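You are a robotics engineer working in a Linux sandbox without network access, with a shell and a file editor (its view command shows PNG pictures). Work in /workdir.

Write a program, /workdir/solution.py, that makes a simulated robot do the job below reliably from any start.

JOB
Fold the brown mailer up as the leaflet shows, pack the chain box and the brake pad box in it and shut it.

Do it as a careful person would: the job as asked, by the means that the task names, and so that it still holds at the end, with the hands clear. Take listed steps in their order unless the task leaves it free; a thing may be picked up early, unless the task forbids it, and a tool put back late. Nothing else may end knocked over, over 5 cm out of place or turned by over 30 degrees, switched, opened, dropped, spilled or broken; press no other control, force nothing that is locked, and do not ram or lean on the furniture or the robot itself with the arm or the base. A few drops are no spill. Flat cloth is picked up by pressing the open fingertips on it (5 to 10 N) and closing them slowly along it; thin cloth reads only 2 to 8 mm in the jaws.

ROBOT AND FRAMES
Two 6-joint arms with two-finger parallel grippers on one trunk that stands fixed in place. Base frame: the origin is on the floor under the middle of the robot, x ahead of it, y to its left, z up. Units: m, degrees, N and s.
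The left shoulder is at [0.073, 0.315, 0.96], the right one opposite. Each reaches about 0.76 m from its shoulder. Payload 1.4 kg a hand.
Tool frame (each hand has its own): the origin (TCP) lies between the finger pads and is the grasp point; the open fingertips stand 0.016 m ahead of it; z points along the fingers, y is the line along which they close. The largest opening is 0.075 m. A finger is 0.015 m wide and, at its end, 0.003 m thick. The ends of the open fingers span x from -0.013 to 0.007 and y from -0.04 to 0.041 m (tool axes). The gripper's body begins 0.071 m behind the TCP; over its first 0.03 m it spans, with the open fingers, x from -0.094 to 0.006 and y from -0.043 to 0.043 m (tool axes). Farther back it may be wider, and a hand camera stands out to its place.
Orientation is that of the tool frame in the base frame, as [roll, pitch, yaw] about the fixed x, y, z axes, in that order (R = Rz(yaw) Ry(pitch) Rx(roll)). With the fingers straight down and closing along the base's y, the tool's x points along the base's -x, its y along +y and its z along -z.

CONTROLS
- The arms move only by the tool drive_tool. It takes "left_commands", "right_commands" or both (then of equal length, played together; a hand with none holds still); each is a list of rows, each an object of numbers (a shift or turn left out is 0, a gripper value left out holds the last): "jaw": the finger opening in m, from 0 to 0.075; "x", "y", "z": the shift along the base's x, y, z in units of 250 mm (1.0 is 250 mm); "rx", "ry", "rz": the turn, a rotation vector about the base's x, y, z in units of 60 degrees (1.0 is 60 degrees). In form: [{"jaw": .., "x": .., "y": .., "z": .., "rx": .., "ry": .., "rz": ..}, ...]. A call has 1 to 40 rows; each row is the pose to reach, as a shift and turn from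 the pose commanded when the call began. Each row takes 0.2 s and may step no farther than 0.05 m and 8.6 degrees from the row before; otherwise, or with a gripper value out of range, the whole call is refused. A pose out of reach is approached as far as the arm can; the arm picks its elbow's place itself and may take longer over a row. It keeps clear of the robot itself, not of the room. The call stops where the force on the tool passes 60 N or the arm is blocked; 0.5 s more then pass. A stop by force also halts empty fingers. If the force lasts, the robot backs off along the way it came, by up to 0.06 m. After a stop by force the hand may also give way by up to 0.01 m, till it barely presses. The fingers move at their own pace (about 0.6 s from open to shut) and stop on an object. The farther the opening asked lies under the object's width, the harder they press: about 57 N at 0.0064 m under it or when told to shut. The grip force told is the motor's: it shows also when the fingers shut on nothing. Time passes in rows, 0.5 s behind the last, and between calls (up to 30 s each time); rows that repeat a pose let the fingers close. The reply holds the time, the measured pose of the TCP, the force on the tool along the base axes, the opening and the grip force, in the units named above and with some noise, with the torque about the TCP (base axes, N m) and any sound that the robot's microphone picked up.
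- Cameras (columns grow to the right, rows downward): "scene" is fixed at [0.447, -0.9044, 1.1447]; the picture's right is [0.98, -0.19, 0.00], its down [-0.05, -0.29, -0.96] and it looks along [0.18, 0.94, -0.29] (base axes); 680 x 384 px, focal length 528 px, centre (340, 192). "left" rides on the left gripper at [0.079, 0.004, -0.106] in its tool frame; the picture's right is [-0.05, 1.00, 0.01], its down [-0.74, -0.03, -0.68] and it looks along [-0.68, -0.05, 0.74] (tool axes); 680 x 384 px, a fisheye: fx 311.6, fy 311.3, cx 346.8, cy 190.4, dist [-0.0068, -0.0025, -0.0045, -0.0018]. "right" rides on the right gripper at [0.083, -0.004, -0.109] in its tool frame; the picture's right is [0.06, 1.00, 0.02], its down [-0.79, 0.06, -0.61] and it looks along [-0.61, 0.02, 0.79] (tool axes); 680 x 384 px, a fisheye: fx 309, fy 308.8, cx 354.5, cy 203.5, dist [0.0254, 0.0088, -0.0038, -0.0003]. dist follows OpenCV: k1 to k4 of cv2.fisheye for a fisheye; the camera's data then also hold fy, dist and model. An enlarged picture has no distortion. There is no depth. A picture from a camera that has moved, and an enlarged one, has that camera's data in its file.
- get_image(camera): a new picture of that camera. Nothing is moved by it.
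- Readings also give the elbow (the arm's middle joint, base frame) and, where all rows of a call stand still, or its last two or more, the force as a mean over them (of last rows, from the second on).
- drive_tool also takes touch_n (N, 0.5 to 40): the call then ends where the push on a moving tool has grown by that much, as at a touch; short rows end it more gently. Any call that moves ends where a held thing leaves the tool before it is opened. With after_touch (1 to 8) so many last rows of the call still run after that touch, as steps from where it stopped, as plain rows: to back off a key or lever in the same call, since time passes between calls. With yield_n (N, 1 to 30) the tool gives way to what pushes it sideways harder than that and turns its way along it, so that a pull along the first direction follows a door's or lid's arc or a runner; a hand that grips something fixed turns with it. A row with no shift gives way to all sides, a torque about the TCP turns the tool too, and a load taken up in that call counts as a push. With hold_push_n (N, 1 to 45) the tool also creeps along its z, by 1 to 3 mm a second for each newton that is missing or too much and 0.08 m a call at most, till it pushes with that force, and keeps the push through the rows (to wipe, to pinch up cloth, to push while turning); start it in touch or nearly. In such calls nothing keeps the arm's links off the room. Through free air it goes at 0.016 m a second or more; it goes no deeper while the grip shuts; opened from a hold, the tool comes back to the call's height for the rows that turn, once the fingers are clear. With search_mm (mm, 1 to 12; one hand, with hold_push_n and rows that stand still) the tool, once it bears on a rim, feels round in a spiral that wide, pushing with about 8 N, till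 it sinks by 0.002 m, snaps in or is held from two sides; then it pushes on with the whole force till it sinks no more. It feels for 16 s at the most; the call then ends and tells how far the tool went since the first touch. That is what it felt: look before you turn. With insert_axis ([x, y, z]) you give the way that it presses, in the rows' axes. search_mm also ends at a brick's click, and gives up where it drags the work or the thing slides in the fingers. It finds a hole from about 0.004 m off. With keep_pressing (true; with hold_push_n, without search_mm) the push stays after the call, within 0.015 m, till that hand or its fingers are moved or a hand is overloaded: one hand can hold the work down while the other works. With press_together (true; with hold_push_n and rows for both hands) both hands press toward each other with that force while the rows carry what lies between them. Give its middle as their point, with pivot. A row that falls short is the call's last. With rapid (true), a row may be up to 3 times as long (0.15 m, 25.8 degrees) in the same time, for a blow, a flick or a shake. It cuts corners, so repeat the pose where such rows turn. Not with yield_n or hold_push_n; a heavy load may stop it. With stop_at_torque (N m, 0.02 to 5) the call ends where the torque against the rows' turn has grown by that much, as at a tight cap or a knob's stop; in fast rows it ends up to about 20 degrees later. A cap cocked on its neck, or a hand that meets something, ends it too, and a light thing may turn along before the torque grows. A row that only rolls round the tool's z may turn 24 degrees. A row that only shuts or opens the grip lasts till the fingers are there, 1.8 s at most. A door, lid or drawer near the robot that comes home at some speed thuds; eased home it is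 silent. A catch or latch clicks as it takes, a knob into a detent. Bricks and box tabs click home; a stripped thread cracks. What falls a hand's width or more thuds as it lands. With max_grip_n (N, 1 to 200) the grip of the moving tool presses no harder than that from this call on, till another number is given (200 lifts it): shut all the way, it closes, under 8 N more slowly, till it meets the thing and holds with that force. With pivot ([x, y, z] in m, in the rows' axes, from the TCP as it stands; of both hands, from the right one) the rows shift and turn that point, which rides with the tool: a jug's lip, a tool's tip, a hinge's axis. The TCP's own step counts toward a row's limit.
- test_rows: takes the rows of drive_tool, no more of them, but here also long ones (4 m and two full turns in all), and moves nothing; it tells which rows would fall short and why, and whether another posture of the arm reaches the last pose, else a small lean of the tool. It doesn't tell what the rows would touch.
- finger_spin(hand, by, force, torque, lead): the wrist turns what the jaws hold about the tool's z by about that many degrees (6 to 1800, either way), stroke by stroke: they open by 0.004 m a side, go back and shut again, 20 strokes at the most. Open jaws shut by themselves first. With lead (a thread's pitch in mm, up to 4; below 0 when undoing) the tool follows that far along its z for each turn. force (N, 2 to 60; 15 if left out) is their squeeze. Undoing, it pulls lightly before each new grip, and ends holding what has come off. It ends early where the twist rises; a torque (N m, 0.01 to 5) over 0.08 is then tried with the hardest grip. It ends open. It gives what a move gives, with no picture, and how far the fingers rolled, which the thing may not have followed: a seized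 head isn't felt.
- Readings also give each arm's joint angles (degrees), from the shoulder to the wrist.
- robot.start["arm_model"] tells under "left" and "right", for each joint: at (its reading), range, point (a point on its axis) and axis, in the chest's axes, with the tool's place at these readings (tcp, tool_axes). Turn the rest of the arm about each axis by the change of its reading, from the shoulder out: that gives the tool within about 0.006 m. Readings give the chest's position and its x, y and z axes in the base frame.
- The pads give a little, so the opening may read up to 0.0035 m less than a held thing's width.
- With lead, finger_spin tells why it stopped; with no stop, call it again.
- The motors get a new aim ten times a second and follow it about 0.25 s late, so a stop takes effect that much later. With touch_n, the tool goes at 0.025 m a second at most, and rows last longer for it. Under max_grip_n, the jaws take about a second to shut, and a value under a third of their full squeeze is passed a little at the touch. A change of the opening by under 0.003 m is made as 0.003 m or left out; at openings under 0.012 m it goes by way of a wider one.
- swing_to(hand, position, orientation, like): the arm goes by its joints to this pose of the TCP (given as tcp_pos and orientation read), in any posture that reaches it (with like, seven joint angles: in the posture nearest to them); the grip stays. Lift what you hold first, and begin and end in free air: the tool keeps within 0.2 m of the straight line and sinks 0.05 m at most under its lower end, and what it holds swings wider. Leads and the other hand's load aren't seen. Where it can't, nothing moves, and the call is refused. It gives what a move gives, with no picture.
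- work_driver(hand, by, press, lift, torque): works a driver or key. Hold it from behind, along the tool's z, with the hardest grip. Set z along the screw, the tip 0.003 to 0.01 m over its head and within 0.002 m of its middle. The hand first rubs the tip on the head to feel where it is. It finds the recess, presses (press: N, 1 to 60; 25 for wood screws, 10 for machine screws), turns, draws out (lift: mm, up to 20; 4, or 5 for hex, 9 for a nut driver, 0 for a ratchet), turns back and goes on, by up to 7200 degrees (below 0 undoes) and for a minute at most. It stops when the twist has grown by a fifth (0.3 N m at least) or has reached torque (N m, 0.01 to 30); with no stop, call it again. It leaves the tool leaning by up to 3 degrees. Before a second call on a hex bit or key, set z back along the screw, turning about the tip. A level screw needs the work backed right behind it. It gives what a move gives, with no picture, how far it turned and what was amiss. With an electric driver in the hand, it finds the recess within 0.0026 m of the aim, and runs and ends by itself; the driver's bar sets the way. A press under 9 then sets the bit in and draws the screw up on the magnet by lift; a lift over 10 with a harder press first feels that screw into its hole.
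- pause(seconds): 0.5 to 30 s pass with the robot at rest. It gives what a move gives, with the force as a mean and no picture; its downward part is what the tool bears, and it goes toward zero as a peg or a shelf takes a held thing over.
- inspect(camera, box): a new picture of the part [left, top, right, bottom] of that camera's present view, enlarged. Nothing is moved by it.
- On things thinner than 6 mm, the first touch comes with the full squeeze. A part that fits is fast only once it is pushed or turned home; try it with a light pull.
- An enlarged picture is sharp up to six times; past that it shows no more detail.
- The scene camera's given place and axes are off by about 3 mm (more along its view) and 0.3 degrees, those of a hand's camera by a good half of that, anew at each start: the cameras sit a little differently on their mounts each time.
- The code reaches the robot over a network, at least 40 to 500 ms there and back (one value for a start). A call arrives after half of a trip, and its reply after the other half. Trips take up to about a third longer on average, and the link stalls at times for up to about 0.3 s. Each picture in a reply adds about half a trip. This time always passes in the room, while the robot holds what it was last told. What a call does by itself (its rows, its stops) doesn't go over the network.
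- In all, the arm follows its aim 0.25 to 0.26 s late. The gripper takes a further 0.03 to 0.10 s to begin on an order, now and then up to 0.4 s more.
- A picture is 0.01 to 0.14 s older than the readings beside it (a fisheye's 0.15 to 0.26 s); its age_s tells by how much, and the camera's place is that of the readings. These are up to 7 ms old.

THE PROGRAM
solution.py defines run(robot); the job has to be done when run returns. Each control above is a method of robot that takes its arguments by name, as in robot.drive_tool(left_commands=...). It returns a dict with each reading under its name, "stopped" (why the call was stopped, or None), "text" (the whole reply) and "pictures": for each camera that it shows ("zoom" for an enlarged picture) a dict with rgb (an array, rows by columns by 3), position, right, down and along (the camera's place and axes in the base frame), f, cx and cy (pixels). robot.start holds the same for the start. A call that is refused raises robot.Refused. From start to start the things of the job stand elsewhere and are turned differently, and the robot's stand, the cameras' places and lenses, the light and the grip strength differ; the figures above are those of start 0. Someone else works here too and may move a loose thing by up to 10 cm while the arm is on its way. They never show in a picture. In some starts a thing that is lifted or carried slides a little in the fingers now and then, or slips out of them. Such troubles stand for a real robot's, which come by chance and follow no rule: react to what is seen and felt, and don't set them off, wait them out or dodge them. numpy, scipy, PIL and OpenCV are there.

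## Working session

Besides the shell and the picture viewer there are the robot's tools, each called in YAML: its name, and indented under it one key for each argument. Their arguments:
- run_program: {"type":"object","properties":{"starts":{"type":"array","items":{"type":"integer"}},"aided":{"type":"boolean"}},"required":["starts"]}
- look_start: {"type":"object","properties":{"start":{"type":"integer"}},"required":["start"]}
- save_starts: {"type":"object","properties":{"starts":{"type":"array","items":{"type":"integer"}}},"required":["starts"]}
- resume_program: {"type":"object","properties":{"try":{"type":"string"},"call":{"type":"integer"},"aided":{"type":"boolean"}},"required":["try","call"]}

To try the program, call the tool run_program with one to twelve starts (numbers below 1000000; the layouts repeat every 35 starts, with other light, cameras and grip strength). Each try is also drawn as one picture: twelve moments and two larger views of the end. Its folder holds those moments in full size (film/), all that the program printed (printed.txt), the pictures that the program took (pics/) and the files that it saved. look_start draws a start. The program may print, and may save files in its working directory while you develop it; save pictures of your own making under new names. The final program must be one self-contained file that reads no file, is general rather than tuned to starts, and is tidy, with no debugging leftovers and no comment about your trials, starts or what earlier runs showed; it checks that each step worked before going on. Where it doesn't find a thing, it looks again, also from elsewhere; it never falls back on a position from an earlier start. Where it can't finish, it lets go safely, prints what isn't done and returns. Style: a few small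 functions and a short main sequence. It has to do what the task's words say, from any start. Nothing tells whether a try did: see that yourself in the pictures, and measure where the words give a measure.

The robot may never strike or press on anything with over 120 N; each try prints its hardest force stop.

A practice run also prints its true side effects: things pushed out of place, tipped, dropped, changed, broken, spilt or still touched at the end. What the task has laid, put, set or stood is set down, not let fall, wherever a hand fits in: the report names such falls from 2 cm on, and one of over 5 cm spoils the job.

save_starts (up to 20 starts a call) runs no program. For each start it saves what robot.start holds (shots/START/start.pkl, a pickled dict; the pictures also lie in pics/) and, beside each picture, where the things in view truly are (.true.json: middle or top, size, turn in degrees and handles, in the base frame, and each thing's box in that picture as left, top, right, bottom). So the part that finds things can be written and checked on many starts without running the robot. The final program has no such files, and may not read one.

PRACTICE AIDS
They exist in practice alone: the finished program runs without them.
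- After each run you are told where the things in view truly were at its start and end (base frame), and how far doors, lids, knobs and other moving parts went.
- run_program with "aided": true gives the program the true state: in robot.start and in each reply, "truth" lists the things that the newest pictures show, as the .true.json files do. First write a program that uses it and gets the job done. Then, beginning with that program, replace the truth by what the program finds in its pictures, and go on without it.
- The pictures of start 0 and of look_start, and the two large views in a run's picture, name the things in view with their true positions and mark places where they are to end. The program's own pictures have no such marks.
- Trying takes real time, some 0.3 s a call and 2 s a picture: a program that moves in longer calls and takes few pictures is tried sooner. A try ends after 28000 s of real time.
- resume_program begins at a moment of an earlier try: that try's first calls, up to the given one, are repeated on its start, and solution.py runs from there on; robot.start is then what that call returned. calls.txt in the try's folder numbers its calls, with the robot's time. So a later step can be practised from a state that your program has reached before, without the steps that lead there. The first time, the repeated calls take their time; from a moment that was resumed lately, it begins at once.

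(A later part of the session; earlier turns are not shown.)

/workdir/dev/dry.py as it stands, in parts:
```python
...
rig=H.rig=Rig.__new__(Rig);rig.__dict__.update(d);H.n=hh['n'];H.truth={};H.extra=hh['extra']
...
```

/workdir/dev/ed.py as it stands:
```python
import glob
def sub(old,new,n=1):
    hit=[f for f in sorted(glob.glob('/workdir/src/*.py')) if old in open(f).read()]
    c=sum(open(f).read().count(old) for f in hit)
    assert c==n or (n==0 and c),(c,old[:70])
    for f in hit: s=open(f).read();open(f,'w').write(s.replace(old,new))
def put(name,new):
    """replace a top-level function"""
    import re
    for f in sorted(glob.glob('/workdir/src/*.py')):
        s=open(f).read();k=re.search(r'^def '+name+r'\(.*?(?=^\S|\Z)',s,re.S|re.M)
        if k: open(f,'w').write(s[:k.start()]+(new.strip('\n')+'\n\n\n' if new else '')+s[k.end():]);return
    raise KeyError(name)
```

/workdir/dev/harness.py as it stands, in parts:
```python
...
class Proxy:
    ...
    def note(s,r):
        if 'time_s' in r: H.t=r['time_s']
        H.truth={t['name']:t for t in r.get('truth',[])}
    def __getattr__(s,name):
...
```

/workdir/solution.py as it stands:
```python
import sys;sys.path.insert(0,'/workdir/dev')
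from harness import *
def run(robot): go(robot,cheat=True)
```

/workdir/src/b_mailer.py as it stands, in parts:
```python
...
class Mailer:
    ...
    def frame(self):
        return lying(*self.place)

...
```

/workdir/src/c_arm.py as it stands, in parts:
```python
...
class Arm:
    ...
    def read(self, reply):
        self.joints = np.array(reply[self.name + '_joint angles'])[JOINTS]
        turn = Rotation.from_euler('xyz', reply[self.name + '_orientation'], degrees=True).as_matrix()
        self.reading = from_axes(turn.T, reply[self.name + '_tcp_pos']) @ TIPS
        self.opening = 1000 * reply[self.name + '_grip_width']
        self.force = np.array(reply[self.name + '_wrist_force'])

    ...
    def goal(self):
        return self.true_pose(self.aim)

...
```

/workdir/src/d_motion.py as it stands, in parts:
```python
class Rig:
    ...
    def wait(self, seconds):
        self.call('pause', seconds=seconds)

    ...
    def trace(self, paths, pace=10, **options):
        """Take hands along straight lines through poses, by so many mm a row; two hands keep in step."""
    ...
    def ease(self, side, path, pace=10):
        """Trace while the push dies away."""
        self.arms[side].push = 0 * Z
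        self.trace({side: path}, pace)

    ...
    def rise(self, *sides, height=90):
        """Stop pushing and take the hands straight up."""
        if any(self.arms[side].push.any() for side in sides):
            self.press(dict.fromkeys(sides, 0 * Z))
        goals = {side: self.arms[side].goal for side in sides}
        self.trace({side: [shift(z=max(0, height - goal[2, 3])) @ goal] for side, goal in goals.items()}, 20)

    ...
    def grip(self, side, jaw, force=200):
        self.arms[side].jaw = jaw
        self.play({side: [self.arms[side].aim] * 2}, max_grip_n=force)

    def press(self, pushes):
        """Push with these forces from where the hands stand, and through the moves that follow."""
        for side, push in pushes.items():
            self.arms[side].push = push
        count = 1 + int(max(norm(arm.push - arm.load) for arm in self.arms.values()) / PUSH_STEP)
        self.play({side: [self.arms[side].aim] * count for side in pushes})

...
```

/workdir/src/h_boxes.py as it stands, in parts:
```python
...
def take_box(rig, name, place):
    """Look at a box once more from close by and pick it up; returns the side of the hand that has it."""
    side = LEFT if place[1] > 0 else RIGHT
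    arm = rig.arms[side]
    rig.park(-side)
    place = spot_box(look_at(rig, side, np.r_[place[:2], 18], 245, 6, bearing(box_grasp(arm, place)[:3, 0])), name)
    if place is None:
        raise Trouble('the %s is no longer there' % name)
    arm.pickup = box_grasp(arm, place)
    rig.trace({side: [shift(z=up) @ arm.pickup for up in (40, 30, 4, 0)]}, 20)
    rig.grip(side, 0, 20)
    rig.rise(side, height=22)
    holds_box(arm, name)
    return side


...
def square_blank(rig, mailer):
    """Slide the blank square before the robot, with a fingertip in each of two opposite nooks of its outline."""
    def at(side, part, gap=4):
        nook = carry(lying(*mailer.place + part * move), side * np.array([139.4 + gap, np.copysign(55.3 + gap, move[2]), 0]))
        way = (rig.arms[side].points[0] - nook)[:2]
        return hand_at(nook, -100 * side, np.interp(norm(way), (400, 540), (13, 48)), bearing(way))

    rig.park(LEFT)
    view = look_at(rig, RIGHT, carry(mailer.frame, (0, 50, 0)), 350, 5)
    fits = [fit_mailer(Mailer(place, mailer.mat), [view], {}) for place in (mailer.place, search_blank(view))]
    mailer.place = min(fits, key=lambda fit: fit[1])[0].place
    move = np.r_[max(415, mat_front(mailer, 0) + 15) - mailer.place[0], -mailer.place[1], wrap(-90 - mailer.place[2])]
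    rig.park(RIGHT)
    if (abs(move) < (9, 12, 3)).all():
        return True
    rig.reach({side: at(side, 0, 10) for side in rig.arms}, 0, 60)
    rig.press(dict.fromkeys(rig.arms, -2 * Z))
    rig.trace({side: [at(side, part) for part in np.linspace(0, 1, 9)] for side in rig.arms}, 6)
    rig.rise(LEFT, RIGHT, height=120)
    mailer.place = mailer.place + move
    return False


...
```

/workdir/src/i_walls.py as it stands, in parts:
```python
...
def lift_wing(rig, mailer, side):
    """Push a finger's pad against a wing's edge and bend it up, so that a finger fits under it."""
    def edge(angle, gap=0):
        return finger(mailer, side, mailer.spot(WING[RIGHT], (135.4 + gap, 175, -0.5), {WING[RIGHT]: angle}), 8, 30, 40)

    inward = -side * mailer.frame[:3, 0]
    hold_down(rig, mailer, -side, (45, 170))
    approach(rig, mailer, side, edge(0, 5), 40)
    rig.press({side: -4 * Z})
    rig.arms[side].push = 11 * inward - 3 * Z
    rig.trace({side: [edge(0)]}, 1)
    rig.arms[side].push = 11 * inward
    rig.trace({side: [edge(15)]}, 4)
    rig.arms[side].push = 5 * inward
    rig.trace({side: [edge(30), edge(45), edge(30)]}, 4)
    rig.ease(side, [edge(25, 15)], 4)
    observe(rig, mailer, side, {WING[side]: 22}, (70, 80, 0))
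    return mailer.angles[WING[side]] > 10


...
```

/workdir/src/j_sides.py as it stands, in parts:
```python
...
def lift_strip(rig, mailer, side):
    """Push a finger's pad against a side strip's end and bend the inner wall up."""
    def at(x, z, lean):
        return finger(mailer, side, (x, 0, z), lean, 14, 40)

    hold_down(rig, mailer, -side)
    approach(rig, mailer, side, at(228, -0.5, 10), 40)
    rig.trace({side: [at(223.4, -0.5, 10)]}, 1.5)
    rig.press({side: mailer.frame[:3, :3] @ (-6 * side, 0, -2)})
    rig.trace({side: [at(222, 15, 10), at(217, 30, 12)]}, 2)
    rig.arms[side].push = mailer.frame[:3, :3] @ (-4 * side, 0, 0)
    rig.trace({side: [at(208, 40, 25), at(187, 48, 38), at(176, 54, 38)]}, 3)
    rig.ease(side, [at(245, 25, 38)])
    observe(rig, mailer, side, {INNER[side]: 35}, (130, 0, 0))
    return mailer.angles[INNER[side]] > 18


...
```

run_program:
  starts: [31,0,7,10]
  aided: true

```text
start 31: the program ran to its end; ended at 295 s after 163 calls; force stops 0; side effects: wm box lid is still touched; picture: runs/069_start31/film.png
truly, at the start (base frame, m): brown mailer middle [0.4, -0.008, 0.734], turned -179.0 degrees; chain box middle [0.373, 0.236, 0.742], turned -19.0 degrees; brown mailer inside top [0.4, -0.012, 0.736], turned -179.0 degrees; brake pad box middle [0.348, -0.402, 0.74], turned 125.0 degrees; brown mailer lid middle [0.404, -0.177, 0.734], turned to -0.0 degrees (shut 90.0, open 0.0); brown mailer right lid wing middle [0.298, -0.18, 0.734], turned to 0.0 degrees (shut 90.0, open 0.0); brown mailer back wall middle [0.402, -0.094, 0.734], turned to -0.0 degrees (shut 90.0, open 0.0); brown mailer tuck flap middle [0.405, -0.257, 0.734], turned to -0.0 degrees (shut 90.0, open 0.0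); brown mailer right back ear middle [0.288, -0.094, 0.734], turned to 0.0 degrees (shut 90.0, open 0.0); brown mailer left lid wing middle [0.509, -0.175, 0.734], turned to 0.0 degrees (shut 90.0, open 0.0); brown mailer left back ear middle [0.516, -0.09, 0.734], turned to 0.0 degrees (shut 90.0, open 0.0); brown mailer right outer wall middle [0.275, -0.01, 0.734], turned to -0.0 degrees (shut 90.0, open 0.0); brown mailer right wall top middle [0.24, -0.011, 0.734], turned to -0.0 degrees (shut 90.0, open 0.0); brown mailer right inner wall middle [0.206, -0.012, 0.734], turned to -0.0 degrees (shut 90.0, open 0.0); brown mailer left outer wall middle [0.525, -0.005, 0.734], turned to -0.0 degrees (shut 90.0, open 0.0); brown mailer front wall middle [0.398, 0.077, 0.734], turned to 0.0 degrees (shut 90.0, open 0.0)
truly, at the end (base frame, m): brown mailer middle [0.424, -0.003, 0.734], turned -92.0 degrees; chain box middle [0.346, 0.362, 0.742], turned -90.0 degrees; brown mailer inside top [0.428, -0.003, 0.736], turned -92.0 degrees; brake pad box middle [0.348, -0.402, 0.74], turned 125.0 degrees; brown mailer lid middle [0.594, -0.008, 0.734], turned to 0.0 degrees (shut 90.0, open 0.0); brown mailer left lid wing middle [0.597, 0.097, 0.734], turned to 0.1 degrees (shut 90.0, open 0.0); brown mailer back wall middle [0.51, -0.006, 0.734], turned to -0.0 degrees (shut 90.0, open 0.0); brown mailer tuck flap middle [0.674, -0.011, 0.734], turned to 0.1 degrees (shut 90.0, open 0.0); brown mailer left back ear middle [0.512, 0.108, 0.734], turned to 0.1 degrees (shut 90.0, open 0.0); brown mailer right lid wing middle [0.591, -0.112, 0.743], turned to 22.9 degrees (shut 90.0, open 0.0); brown mailer left outer wall middle [0.428, 0.122, 0.734], turned to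 0.0 degrees (shut 90.0, open 0.0); brown mailer right back ear middle [0.505, -0.119, 0.734], turned to 0.0 degrees (shut 90.0, open 0.0); brown mailer right inner wall middle [0.418, -0.197, 0.734], turned to -0.0 degrees (shut 90.0, open 0.0); brown mailer right wall top middle [0.419, -0.163, 0.734], turned to 0.0 degrees (shut 90.0, open 0.0); brown mailer left wall top middle [0.429, 0.157, 0.734], turned to -0.0 degrees (shut 90.0, open 0.0); brown mailer right outer wall middle [0.421, -0.128, 0.734], turned to -0.0 degrees (shut 90.0, open 0.0)
truly, parts that move: brown mailer lid turns from 90 (shut) to 0 (open) degrees: -0 at the start, -0 to -0 on the way, 0 at the end; brown mailer right lid wing turns from 90 (shut) to 0 (open) degrees: 0 at the start, 0 to 47.2 on the way, 22.9 at the end; brown mailer back wall turns from 90 (shut) to 0 (open) degrees: -0 at the start, -0 to -0 on the way, -0 at the end; brown mailer tuck flap turns from 90 (shut) to 0 (open) degrees: -0 at the start, -0 to 0.1 on the way, 0.1 at the end; brown mailer right back ear turns from 90 (shut) to 0 (open) degrees: 0 at the start, 0 to 0 on the way, 0 at the end; brown mailer left lid wing turns from 90 (shut) to 0 (open) degrees: 0 at the start, 0 to 0.1 on the way, 0.1 at the end; brown mailer left back ear turns from 90 (shut) to 0 (open) degrees: 0 at the start, 0 to 0.1 on the way, 0.1 at the end; brown mailer right outer wall turns from 90 (shut) to 0 (open) degrees: -0 at the start, -0 to -0 on the way, -0 at the end
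FAILED S3 lifting a wing @163

start 0: the program ran to its end; ended at 228 s after 133 calls; force stops 0; side effects: none; picture: runs/069_start0/film.png
truly, at the start (base frame, m): brown mailer middle [0.47, 0.157, 0.738], turned -68.0 degrees; chain box middle [0.553, 0.412, 0.746], turned -140.0 degrees; brown mailer inside top [0.474, 0.158, 0.739], turned -68.0 degrees; brake pad box middle [0.516, -0.217, 0.746], turned 149.0 degrees; brown mailer left inner wall middle [0.397, 0.337, 0.738], turned to 0.0 degrees (shut 90.0, open 0.0); brown mailer left wall top middle [0.41, 0.305, 0.738], turned to 0.0 degrees (shut 90.0, open 0.0); brown mailer left outer wall middle [0.423, 0.273, 0.738], turned to -0.0 degrees (shut 90.0, open 0.0); brown mailer left front ear middle [0.349, 0.23, 0.738], turned to -0.0 degrees (shut 90.0, open 0.0); brown mailer left back ear middle [0.505, 0.294, 0.738], turned to 0.0 degrees (shut 90.0, open 0.0)
truly, at the end (base frame, m): brown mailer middle [0.415, -0.004, 0.738], turned -86.0 degrees; chain box middle [0.553, 0.412, 0.746], turned -140.0 degrees; brown mailer inside top [0.419, -0.003, 0.74], turned -86.0 degrees; brake pad box middle [0.473, -0.341, 0.746], turned -90.0 degrees; brown mailer left back ear middle [0.49, 0.116, 0.738], turned to 0.7 degrees (shut 90.0, open 0.0); brown mailer right front ear middle [0.34, -0.123, 0.738], turned to 0.1 degrees (shut 90.0, open 0.0); brown mailer left outer wall middle [0.405, 0.121, 0.738], turned to 0.0 degrees (shut 90.0, open 0.0); brown mailer left wall top middle [0.403, 0.156, 0.738], turned to 0.0 degrees (shut 90.0, open 0.0); brown mailer right outer wall middle [0.425, -0.128, 0.738], turned to -0.0 degrees (shut 90.0, open 0.0);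 brown mailer right wall top middle [0.427, -0.163, 0.738], turned to 0.0 degrees (shut 90.0, open 0.0); brown mailer left inner wall middle [0.4, 0.19, 0.738], turned to -0.0 degrees (shut 90.0, open 0.0); brown mailer right inner wall middle [0.43, -0.197, 0.738], turned to 0.0 degrees (shut 90.0, open 0.0); brown mailer left lid wing middle [0.576, 0.114, 0.738], turned to 0.0 degrees (shut 90.0, open 0.0); brown mailer back wall middle [0.5, 0.003, 0.738], turned to -0.0 degrees (shut 90.0, open 0.0); brown mailer front wall middle [0.33, -0.01, 0.738], turned to -0.8 degrees (shut 90.0, open 0.0); brown mailer left front ear middle [0.322, 0.103, 0.738], turned to 0.0 degrees (shut 90.0, open 0.0)
truly, parts that move: brown mailer left inner wall turns from 90 (shut) to 0 (open) degrees: 0 at the start, 0 to 0 on the way, -0 at the end; brown mailer left wall top turns from 90 (shut) to 0 (open) degrees: 0 at the start, 0 to 0 on the way, 0 at the end; brown mailer left outer wall turns from 90 (shut) to 0 (open) degrees: -0 at the start, -0 to -0 on the way, 0 at the end; brown mailer left front ear turns from 90 (shut) to 0 (open) degrees: -0 at the start, -0 to -0 on the way, 0 at the end; brown mailer left back ear turns from 90 (shut) to 0 (open) degrees: 0 at the start, 0 to 0.7 on the way, 0.7 at the end; brown mailer front wall turns from 90 (shut) to 0 (open) degrees: 0 at the start, -0.8 to 0 on the way, -0.8 at the end; brown mailer right front ear turns from 90 (shut) to 0 (open) degrees: -0 at the start, -0.1 to 0.1 on the way, 0.1 at the end; brown mailer right outer wall turns from 90 (shut) to 0 (open) degrees: -0 at the start, -0 to -0 on the way, -0 at the end
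FAILED S2 laying the blank square @133 laying the blank square failed: it did not come out right

start 7: the program ran to its end; ended at 243 s after 132 calls; force stops 0; side effects: wm box lid is still touched; picture: runs/069_start7/film.png
truly, at the start (base frame, m): brown mailer middle [0.392, -0.135, 0.734], turned -43.0 degrees; chain box middle [0.402, 0.237, 0.742], turned -143.0 degrees; brown mailer inside top [0.394, -0.133, 0.735], turned -43.0 degrees; brake pad box middle [0.435, -0.438, 0.741], turned 167.0 degrees; brown mailer left inner wall middle [0.25, -0.002, 0.734], turned to -0.0 degrees (shut 90.0, open 0.0); brown mailer left wall top middle [0.275, -0.026, 0.734], turned to -0.0 degrees (shut 90.0, open 0.0); brown mailer left outer wall middle [0.301, -0.05, 0.734], turned to -0.0 degrees (shut 90.0, open 0.0); brown mailer left back ear middle [0.367, 0.004, 0.734], turned to 0.0 degrees (shut 90.0, open 0.0); brown mailer left lid wing middle [0.431, 0.06, 0.734], turned to 0.0 degrees (shut 90.0, open 0.0); brown mailer left front ear middle [0.251, -0.119, 0.734], turned to -0.0 degrees (shut 90.0, open 0.0); brown mailer back wall middle [0.45, -0.073, 0.734], turned to -0.0 degrees (shut 90.0, open 0.0); brown mailer lid middle [0.508, -0.012, 0.734], turned to -0.0 degrees (shut 90.0, open 0.0); brown mailer front wall middle [0.333, -0.197, 0.734], turned to 0.0 degrees (shut 90.0, open 0.0); brown mailer tuck flap middle [0.563, 0.046, 0.734], turned to -0.0 degrees (shut 90.0, open 0.0); brown mailer right back ear middle [0.532, -0.152, 0.734], turned to 0.0 degrees (shut 90.0, open 0.0); brown mailer right front ear middle [0.417, -0.275, 0.734], turned to -0.0 degrees (shut 90.0, open 0.0)
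truly, at the end (base frame, m): brown mailer middle [0.416, -0.001, 0.734], turned -88.0 degrees; chain box middle [0.409, 0.358, 0.742], turned 90.0 degrees; brown mailer inside top [0.42, -0.001, 0.736], turned -88.0 degrees; brake pad box middle [0.435, -0.438, 0.741], turned 167.0 degrees; brown mailer lid middle [0.585, 0.004, 0.734], turned to 0.0 degrees (shut 90.0, open 0.0); brown mailer left lid wing middle [0.582, 0.109, 0.734], turned to 0.1 degrees (shut 90.0, open 0.0); brown mailer back wall middle [0.502, 0.001, 0.734], turned to -0.0 degrees (shut 90.0, open 0.0); brown mailer left back ear middle [0.497, 0.115, 0.734], turned to 0.1 degrees (shut 90.0, open 0.0); brown mailer tuck flap middle [0.665, 0.006, 0.734], turned to 0.1 degrees (shut 90.0, open 0.0); brown mailer right lid wing middle [0.588, -0.099, 0.744], turned to 25.8 degrees (shut 90.0, open 0.0); brown mailer left outer wall middle [0.412, 0.124, 0.734], turned to 0.0 degrees (shut 90.0, open 0.0); brown mailer right back ear middle [0.503, -0.112, 0.734], turned to 0.0 degrees (shut 90.0, open 0.0); brown mailer right inner wall middle [0.422, -0.195, 0.734], turned to -0.0 degrees (shut 90.0, open 0.0); brown mailer right wall top middle [0.421, -0.161, 0.734], turned to 0.0 degrees (shut 90.0, open 0.0); brown mailer right outer wall middle [0.42, -0.126, 0.734], turned to -0.0 degrees (shut 90.0, open 0.0); brown mailer left wall top middle [0.411, 0.159, 0.734], turned to 0.0 degrees (shut 90.0, open 0.0)
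truly, parts that move: brown mailer left inner wall turns from 90 (shut) to 0 (open) degrees: -0 at the start, -0 to -0 on the way, 0 at the end; brown mailer left wall top turns from 90 (shut) to 0 (open) degrees: -0 at the start, -0 to -0 on the way, 0 at the end; brown mailer left outer wall turns from 90 (shut) to 0 (open) degrees: -0 at the start, -0 to -0 on the way, 0 at the end; brown mailer left back ear turns from 90 (shut) to 0 (open) degrees: 0 at the start, 0 to 0.1 on the way, 0.1 at the end; brown mailer left lid wing turns from 90 (shut) to 0 (open) degrees: 0 at the start, 0 to 0.1 on the way, 0.1 at the end; brown mailer left front ear turns from 90 (shut) to 0 (open) degrees: -0 at the start, -0 to -0 on the way, 0 at the end; brown mailer back wall turns from 90 (shut) to 0 (open) degrees: -0 at the start, -0 to -0 on the way, -0 at the end; brown mailer lid turns from 90 (shut) to 0 (open) degrees: -0 at the start, -0 to -0 on the way, 0 at the end
FAILED S3 lifting a wing @132

start 10: the program ran to its end; ended at 153 s after 132 calls; force stops 0; side effects: wm pads broken; picture: runs/069_start10/film.png
truly, at the start (base frame, m): brown mailer middle [0.331, 0.026, 0.742], turned -104.0 degrees; chain box middle [0.27, 0.413, 0.75], turned -180.0 degrees; brown mailer inside top [0.335, 0.025, 0.743], turned -104.0 degrees; brake pad box middle [0.413, -0.234, 0.749], turned 34.0 degrees; brown mailer left inner wall middle [0.379, 0.214, 0.742], turned to 0.0 degrees (shut 90.0, open 0.0); brown mailer left wall top middle [0.371, 0.181, 0.742], turned to 0.0 degrees (shut 90.0, open 0.0); brown mailer left front ear middle [0.278, 0.157, 0.742], turned to -0.0 degrees (shut 90.0, open 0.0); brown mailer left outer wall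 middle [0.362, 0.147, 0.742], turned to -0.0 degrees (shut 90.0, open 0.0); brown mailer left back ear middle [0.441, 0.115, 0.742], turned to 0.0 degrees (shut 90.0, open 0.0); brown mailer right front ear middle [0.222, -0.063, 0.742], turned to -0.0 degrees (shut 90.0, open 0.0); brown mailer right outer wall middle [0.3, -0.095, 0.742], turned to -0.0 degrees (shut 90.0, open 0.0); brown mailer right wall top middle [0.292, -0.129, 0.742], turned to 0.0 degrees (shut 90.0, open 0.0); brown mailer right inner wall middle [0.283, -0.162, 0.742], turned to 0.0 degrees (shut 90.0, open 0.0); brown mailer front wall middle [0.249, 0.047, 0.742], turned to 0.0 degrees (shut 90.0, open 0.0); brown mailer right back ear middle [0.385, -0.105, 0.742], turned to 0.0 degrees (shut 90.0, open 0.0); brown mailer back wall middle [0.414, 0.005, 0.742], turned to -0.0 degrees (shut 90.0, open 0.0)
truly, at the end (base frame, m): brown mailer middle [0.331, 0.026, 0.742], turned -104.0 degrees; chain box middle [0.27, 0.413, 0.75], turned -180.0 degrees; brown mailer inside top [0.335, 0.025, 0.743], turned -104.0 degrees; brake pad box middle [0.413, -0.235, 0.749], turned 33.0 degrees; brown mailer right inner wall middle [0.283, -0.162, 0.742], turned to 0.0 degrees (shut 90.0, open 0.0); brown mailer right back ear middle [0.385, -0.105, 0.742], turned to 0.0 degrees (shut 90.0, open 0.0); brown mailer right wall top middle [0.292, -0.129, 0.742], turned to 0.0 degrees (shut 90.0, open 0.0); brown mailer right lid wing middle [0.47, -0.118, 0.742], turned to 0.0 degrees (shut 90.0, open 0.0); brown mailer right outer wall middle [0.3, -0.095, 0.742], turned to -0.0 degrees (shut 90.0, open 0.0); brown mailer right front ear middle [0.222, -0.063, 0.742], turned to -0.0 degrees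 (shut 90.0, open 0.0); brown mailer back wall middle [0.414, 0.005, 0.742], turned to -0.0 degrees (shut 90.0, open 0.0); brown mailer lid middle [0.495, -0.016, 0.742], turned to -0.0 degrees (shut 90.0, open 0.0); brown mailer left inner wall middle [0.379, 0.214, 0.742], turned to 0.0 degrees (shut 90.0, open 0.0); brown mailer tuck flap middle [0.573, -0.036, 0.742], turned to -0.0 degrees (shut 90.0, open 0.0); brown mailer left wall top middle [0.371, 0.181, 0.742], turned to 0.0 degrees (shut 90.0, open 0.0); brown mailer left front ear middle [0.278, 0.157, 0.742], turned to -0.0 degrees (shut 90.0, open 0.0)
truly, parts that move: brown mailer left inner wall turns from 90 (shut) to 0 (open) degrees: 0 at the start, 0 to 0 on the way, 0 at the end; brown mailer left wall top turns from 90 (shut) to 0 (open) degrees: 0 at the start, 0 to 0 on the way, 0 at the end; brown mailer left front ear turns from 90 (shut) to 0 (open) degrees: -0 at the start, -0 to -0 on the way, -0 at the end; brown mailer left outer wall turns from 90 (shut) to 0 (open) degrees: -0 at the start, -0 to -0 on the way, -0 at the end; brown mailer left back ear turns from 90 (shut) to 0 (open) degrees: 0 at the start, 0 to 0 on the way, 0 at the end; brown mailer right front ear turns from 90 (shut) to 0 (open) degrees: -0 at the start, -0 to -0 on the way, -0 at the end; brown mailer right outer wall turns from 90 (shut) to 0 (open) degrees: -0 at the start, -0 to -0 on the way, -0 at the end; brown mailer right wall top turns from 90 (shut) to 0 (open) degrees: 0 at the start, 0 to 0 on the way, 0 at the end
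FAILED S1 moving the brake pad box aside @132 moving the brake pad box aside failed: the brake pad box is no longer there
```

```bash
cd /workdir && for s in 31 0 7 10; do echo == $s; cat runs/069_start$s/log.txt; done; dev/tr 74 100 069_start10
```

```text
== 31
survey 20 [ 394.8   -5.4 -178.8] res [0.65, 0.79, 0.5] G [-5.3  1.1  0.2] cpu 7
S0 @67 moving the chain box aside
S1 @88 moving the brake pad box aside
S2 @91 laying the blank square
S3 @133 lifting a wing
  #139 see[ 1.4  1.4 -0. ] 
  #150 see[ 2.5  0.6 -0.7] rw=5/0 
  not done @150 [418.8  -1.3 -91.8] M[0. 0. 0.] rlw=5
  #162 see[ 2.6  0.4 -0.1] rw=22/0 
  not done @162 [418.7  -0.3 -91.8] M[0. 0. 0.] rlw=23
== 0
survey 20 [468.5 161.4 -67.5] res [0.65, 0.79, 0.51] G [ 0.  -0.1  0.5] cpu 8
S0 @64 moving the chain box aside
S1 @67 moving the brake pad box aside
S2 @85 laying the blank square
== 7
survey 20 [ 393.3 -131.   -42.9] res [0.54, 0.79, 0.71] G [1.1 3.6 0.1] cpu 7
S0 @64 moving the chain box aside
S1 @82 moving the brake pad box aside
S2 @85 laying the blank square
S3 @102 lifting a wing
  #108 see[ 1.3 -0.5  0.2] 
  #119 see[ 0.9 -0.1 -0.1] rw=16/0 
  not done @119 [416.1   3.  -88.9] M[-0. -0. -0.] rlw=16
  #131 see[ 1.  -0.  -0.1] rw=25/0 
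  not done @131 [417.1   3.  -87.9] M[-0.  0. -0.] rlw=26
== 10
survey 20 [ 324.2   24.8 -104.1] res [0.44, 0.79, 0.57] G [-6.8 -0.7 -0.1] cpu 7
S0 @70 moving the chain box aside
S1 @73 moving the brake pad box aside
  >>#82 heard: crack
  trouble @83 the brake pad box is not in the hand
  trouble @97 the brake pad box is no longer there
  trouble @111 the brake pad box is no longer there
  trouble @125 the brake pad box is no longer there
#74 R[426 173 211] e[-1 -1 0] w75 | 
#77 L[-385 -132 200] e[-1 0 0] w75 | 
#78 R[263 119 121] e[0 1 2] w75 | 
#81 R[234 141 6] e[1 0 2] w75 | 
#82 R[234 141 5] e[1 1 1] w37 | 
#82 >> heard: crack
#83 R[234 139 22] e[1 -1 0] w35 | 
#85 R[234 139 23] e[1 -2 1] w33 | 
#86 R[235 140 23] e[1 -1 1] w31 | 
#87 L[-385 -133 200] e[0 -1 0] w75 | 
#88 R[235 139 23] e[1 -1 1] w30 | 
#89 R[235 140 22] e[1 -1 0] w50 | 
#90 R[235 139 89] e[1 -1 -1] w50 | 
#91 R[426 172 211] e[0 -1 -1] w75 | 
#95 R[263 120 119] e[-1 1 1] w75 | 
#96 R[264 119 119] e[0 0 0] w75 | 
```

```bash
cd /workdir && dev/tr 88 133 069_start0 | cut -c1-150 | grep -v 'w75'; echo; dev/tr 136 162 069_start31 | cut -c1-130; dev/tr 110 119 069_start7 | cut -c1-130
```

```text
#92 L[-150 63 60] e[-1 -2 0] w0 R[152 -69 61] e[2 -3 1] w0 | 
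#93 L[-149 65 0] e[0 0 0] w0 R[149 -66 2] e[0 -1 2] w0 | 
#94 L[-149 64 -1] e[1 -1 -1] p[0 0 -2] w0 | 
#95 L[-5 0 -1] e[-23 2 -1] p[0 0 -2] w0 R[234 -207 3] e[-4 14 3] p[0 0 -2] w0 | M[427 12 -80]
#96 L[-4 1 0] e[-22 2 0] w0 R[236 -210 4] e[-2 12 4] w0 | M[424 9 -80]
#97 L[17 -3 118] e[-2 -1 -2] w0 R[239 -221 120] e[1 0 0] w0 | M[425 2 -80]
#98 L[-428 -122 197] e[1 3 -3] w0 R[144 -59 120] e[1 0 0] w0 | 
#103 L[-440 -64 198] e[1 2 -2] w0 | 
#104 L[-149 66 60] e[0 1 0] w0 R[150 -69 62] e[0 -4 2] w0 | 
#105 L[-150 65 1] e[-1 0 1] w0 R[149 -66 2] e[0 -1 2] w0 | 
#106 L[-150 64 0] e[-1 -1 0] p[0 0 -2] w0 | 
#107 L[-147 62 -1] e[-18 -8 -1] p[0 0 -2] w0 R[135 -84 2] e[0 9 2] p[0 0 -2] w0 | M[417 6 -84]
#109 L[-129 70 119] e[0 0 -1] w0 R[135 -92 119] e[0 1 -1] w0 | M[417 3 -84]
#110 L[-431 -122 199] e[-1 3 -1] w0 R[143 -58 119] e[0 1 -1] w0 | 
#116 L[-151 63 58] e[-1 -3 -2] w0 R[146 -66 63] e[-3 -1 3] w0 | 
#117 L[-149 64 0] e[1 -1 0] w0 R[148 -66 2] e[-1 0 2] w0 | 
#119 L[-145 62 -1] e[-14 -9 -1] p[0 0 -2] w0 R[144 -70 2] e[2 6 2] p[0 0 -2] w0 | M[415 3 -84]
#121 L[-131 72 118] e[0 1 -2] w0 R[143 -75 119] e[0 1 -1] w0 | 
#122 L[-432 -125 199] e[-2 0 -1] w0 R[143 -59 120] e[0 0 0] w0 | 
#128 L[-149 65 61] e[0 0 1] w0 R[147 -65 61] e[-2 1 1] w0 | 
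#129 L[-150 66 0] e[0 1 0] w0 R[148 -66 1] e[-2 -1 1] w0 | 
#131 L[-146 63 -1] e[-12 -8 -1] p[0 0 -2] w0 R[145 -67 1] e[4 5 1] p[0 0 -2] w0 | 
#133 L[-134 72 119] e[0 1 -1] w0 R[144 -70 118] e[2 3 -2] w0 | M[415 0 -85]

#136 L[-50 160 -15] e[-5 -10 -17] p[0 0 -28] w70 | 
#137 R[135 32 204] e[-2 1 2] w75 | 
#140 L[-52 159 -15] e[-5 -10 -18] p[0 0 -28] w70 R[184 -16 129] e[-1 -1 -1] w40 | 
#141 R[121 173 4] e[0 -1 2] w40 | 
#142 R[121 172 2] e[0 -2 0] p[0 0 -4] w40 | 
#143 R[105 172 4] e[-11 -3 2] p[-11 0 -3] w41 | M[418 -2 -93]
#144 L[-55 158 -15] e[-7 -11 -18] p[0 0 -28] w70 R[101 174 18] e[-13 -1 2] p[-11 0 0] w41 | rlw=13
#145 R[86 175 36] e[-23 0 7] p[-5 0 0] w40 | rlw=5
#146 R[125 175 29] e[0 0 -2] w40 | 
#147 R[186 -15 129] e[1 0 -1] w40 | 
#148 R[183 87 157] e[1 0 0] w75 | 
#152 L[-49 158 -15] e[-8 -11 -18] p[0 0 -28] w70 R[185 -16 130] e[0 -1 0] w40 | 
#153 R[121 174 3] e[0 -1 1] w40 | 
#154 R[121 173 2] e[1 -2 0] p[0 0 -4] w40 | 
#155 R[106 171 4] e[-9 -4 1] p[-11 0 -3] w41 | M[419 0 -92]
#156 L[-51 158 -15] e[-9 -11 -18] p[0 0 -28] w70 R[103 174 18] e[-11 -1 2] p[-11 0 0] w41 | rlw=18
#157 R[94 176 33] e[-16 1 4] p[-5 0 0] w40 | rlw=47
#158 R[125 173 30] e[0 -1 -1] w40 | rlw=23
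#159 R[184 -18 129] e[-1 -3 -1] w40 | 
#160 R[182 85 158] e[0 -1 1] w75 | 
#110 R[120 175 4] e[-1 1 2] w40 | 
#111 R[120 174 3] e[0 -1 0] p[0 0 -4] w40 | 
#112 L[-55 157 -13] e[-7 -11 -16] p[0 0 -28] w70 R[102 174 5] e[-14 -1 2] p[-11 0 -3] w41 | M[416 3 -89]
#113 R[100 175 19] e[-14 0 3] p[-11 0 0] w41 | rlw=13
#114 R[98 175 33] e[-12 0 4] p[-5 0 0] w40 | rlw=32
#115 R[125 175 29] e[-1 0 -2] w40 | rlw=16
#116 R[184 -15 131] e[-1 0 1] w40 | 
#117 R[175 54 166] e[0 0 1] w75 | 
```

```bash
cd /workdir/dev && python - <<'E'
from ed import *
sub("""    rig.trace({side: [edge(15)]}, 4)
    rig.arms[side].push = 5 * inward
    rig.trace({side: [edge(30), edge(45), edge(30)]}, 4)
    rig.ease(side, [edge(25, 15)], 4)
""","""    rig.trace({side: [edge(15), edge(28)]}, 4)
    rig.arms[side].push = 7 * inward
    rig.trace({side: [edge(42)]}, 4)
    rig.ease(side, [edge(30), edge(25, 15)], 4)
""")
sub("rig.press({side: mailer.frame[:3, :3] @ (-6 * side, 0, -2)})","rig.press({side: mailer.frame[:3, :3] @ (-10 * side, 0, -3)})")
sub("rig.arms[side].push = mailer.frame[:3, :3] @ (-4 * side, 0, 0)","rig.arms[side].push = mailer.frame[:3, :3] @ (-5 * side, 0, 0)")
sub("""for side in rig.arms}, 6)
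    rig.rise(LEFT, RIGHT, height=120)""","""for side in rig.arms}, 6)
    for _ in range(3):
        rig.press({side: arm.push + (0.3, 0.3, 0) * (arm.goal[:3, 3] - arm.tip) for side, arm in rig.arms.items()})
    rig.rise(LEFT, RIGHT, height=120)""")
sub("(abs(move) < (9, 12, 3)).all()","(abs(move) < (10, 15, 4.5)).all()")
sub("""    rig.grip(side, 0, 20)
    rig.rise(side, height=22)""","""    rig.grip(side, 0, 7)
    rig.wait(1)
    rig.rise(side, height=22)""")
s=open('harness.py').read()
s=s.replace("H.truth={t['name']:t for t in r.get('truth',[])}","H.truth={t['name'].replace('lid wing','wing'):t for t in r.get('truth',[])}")
open('harness.py','w').write(s)
E
THR=12 python dry.py 069_start7/102 "(410,14,-85.5)";THR=12 python dry.py 069_start7/102 "(424,-14,-94.5)"
```

```text
reached S23 @482
attempt:37 r rw:body-18 tf:body-16
attempt:37 l l:fing-14
calls 482
reached S23 @482
attempt:37 r rw:body-18 tf:body-16
attempt:37 l l:fing-14
calls 482
```

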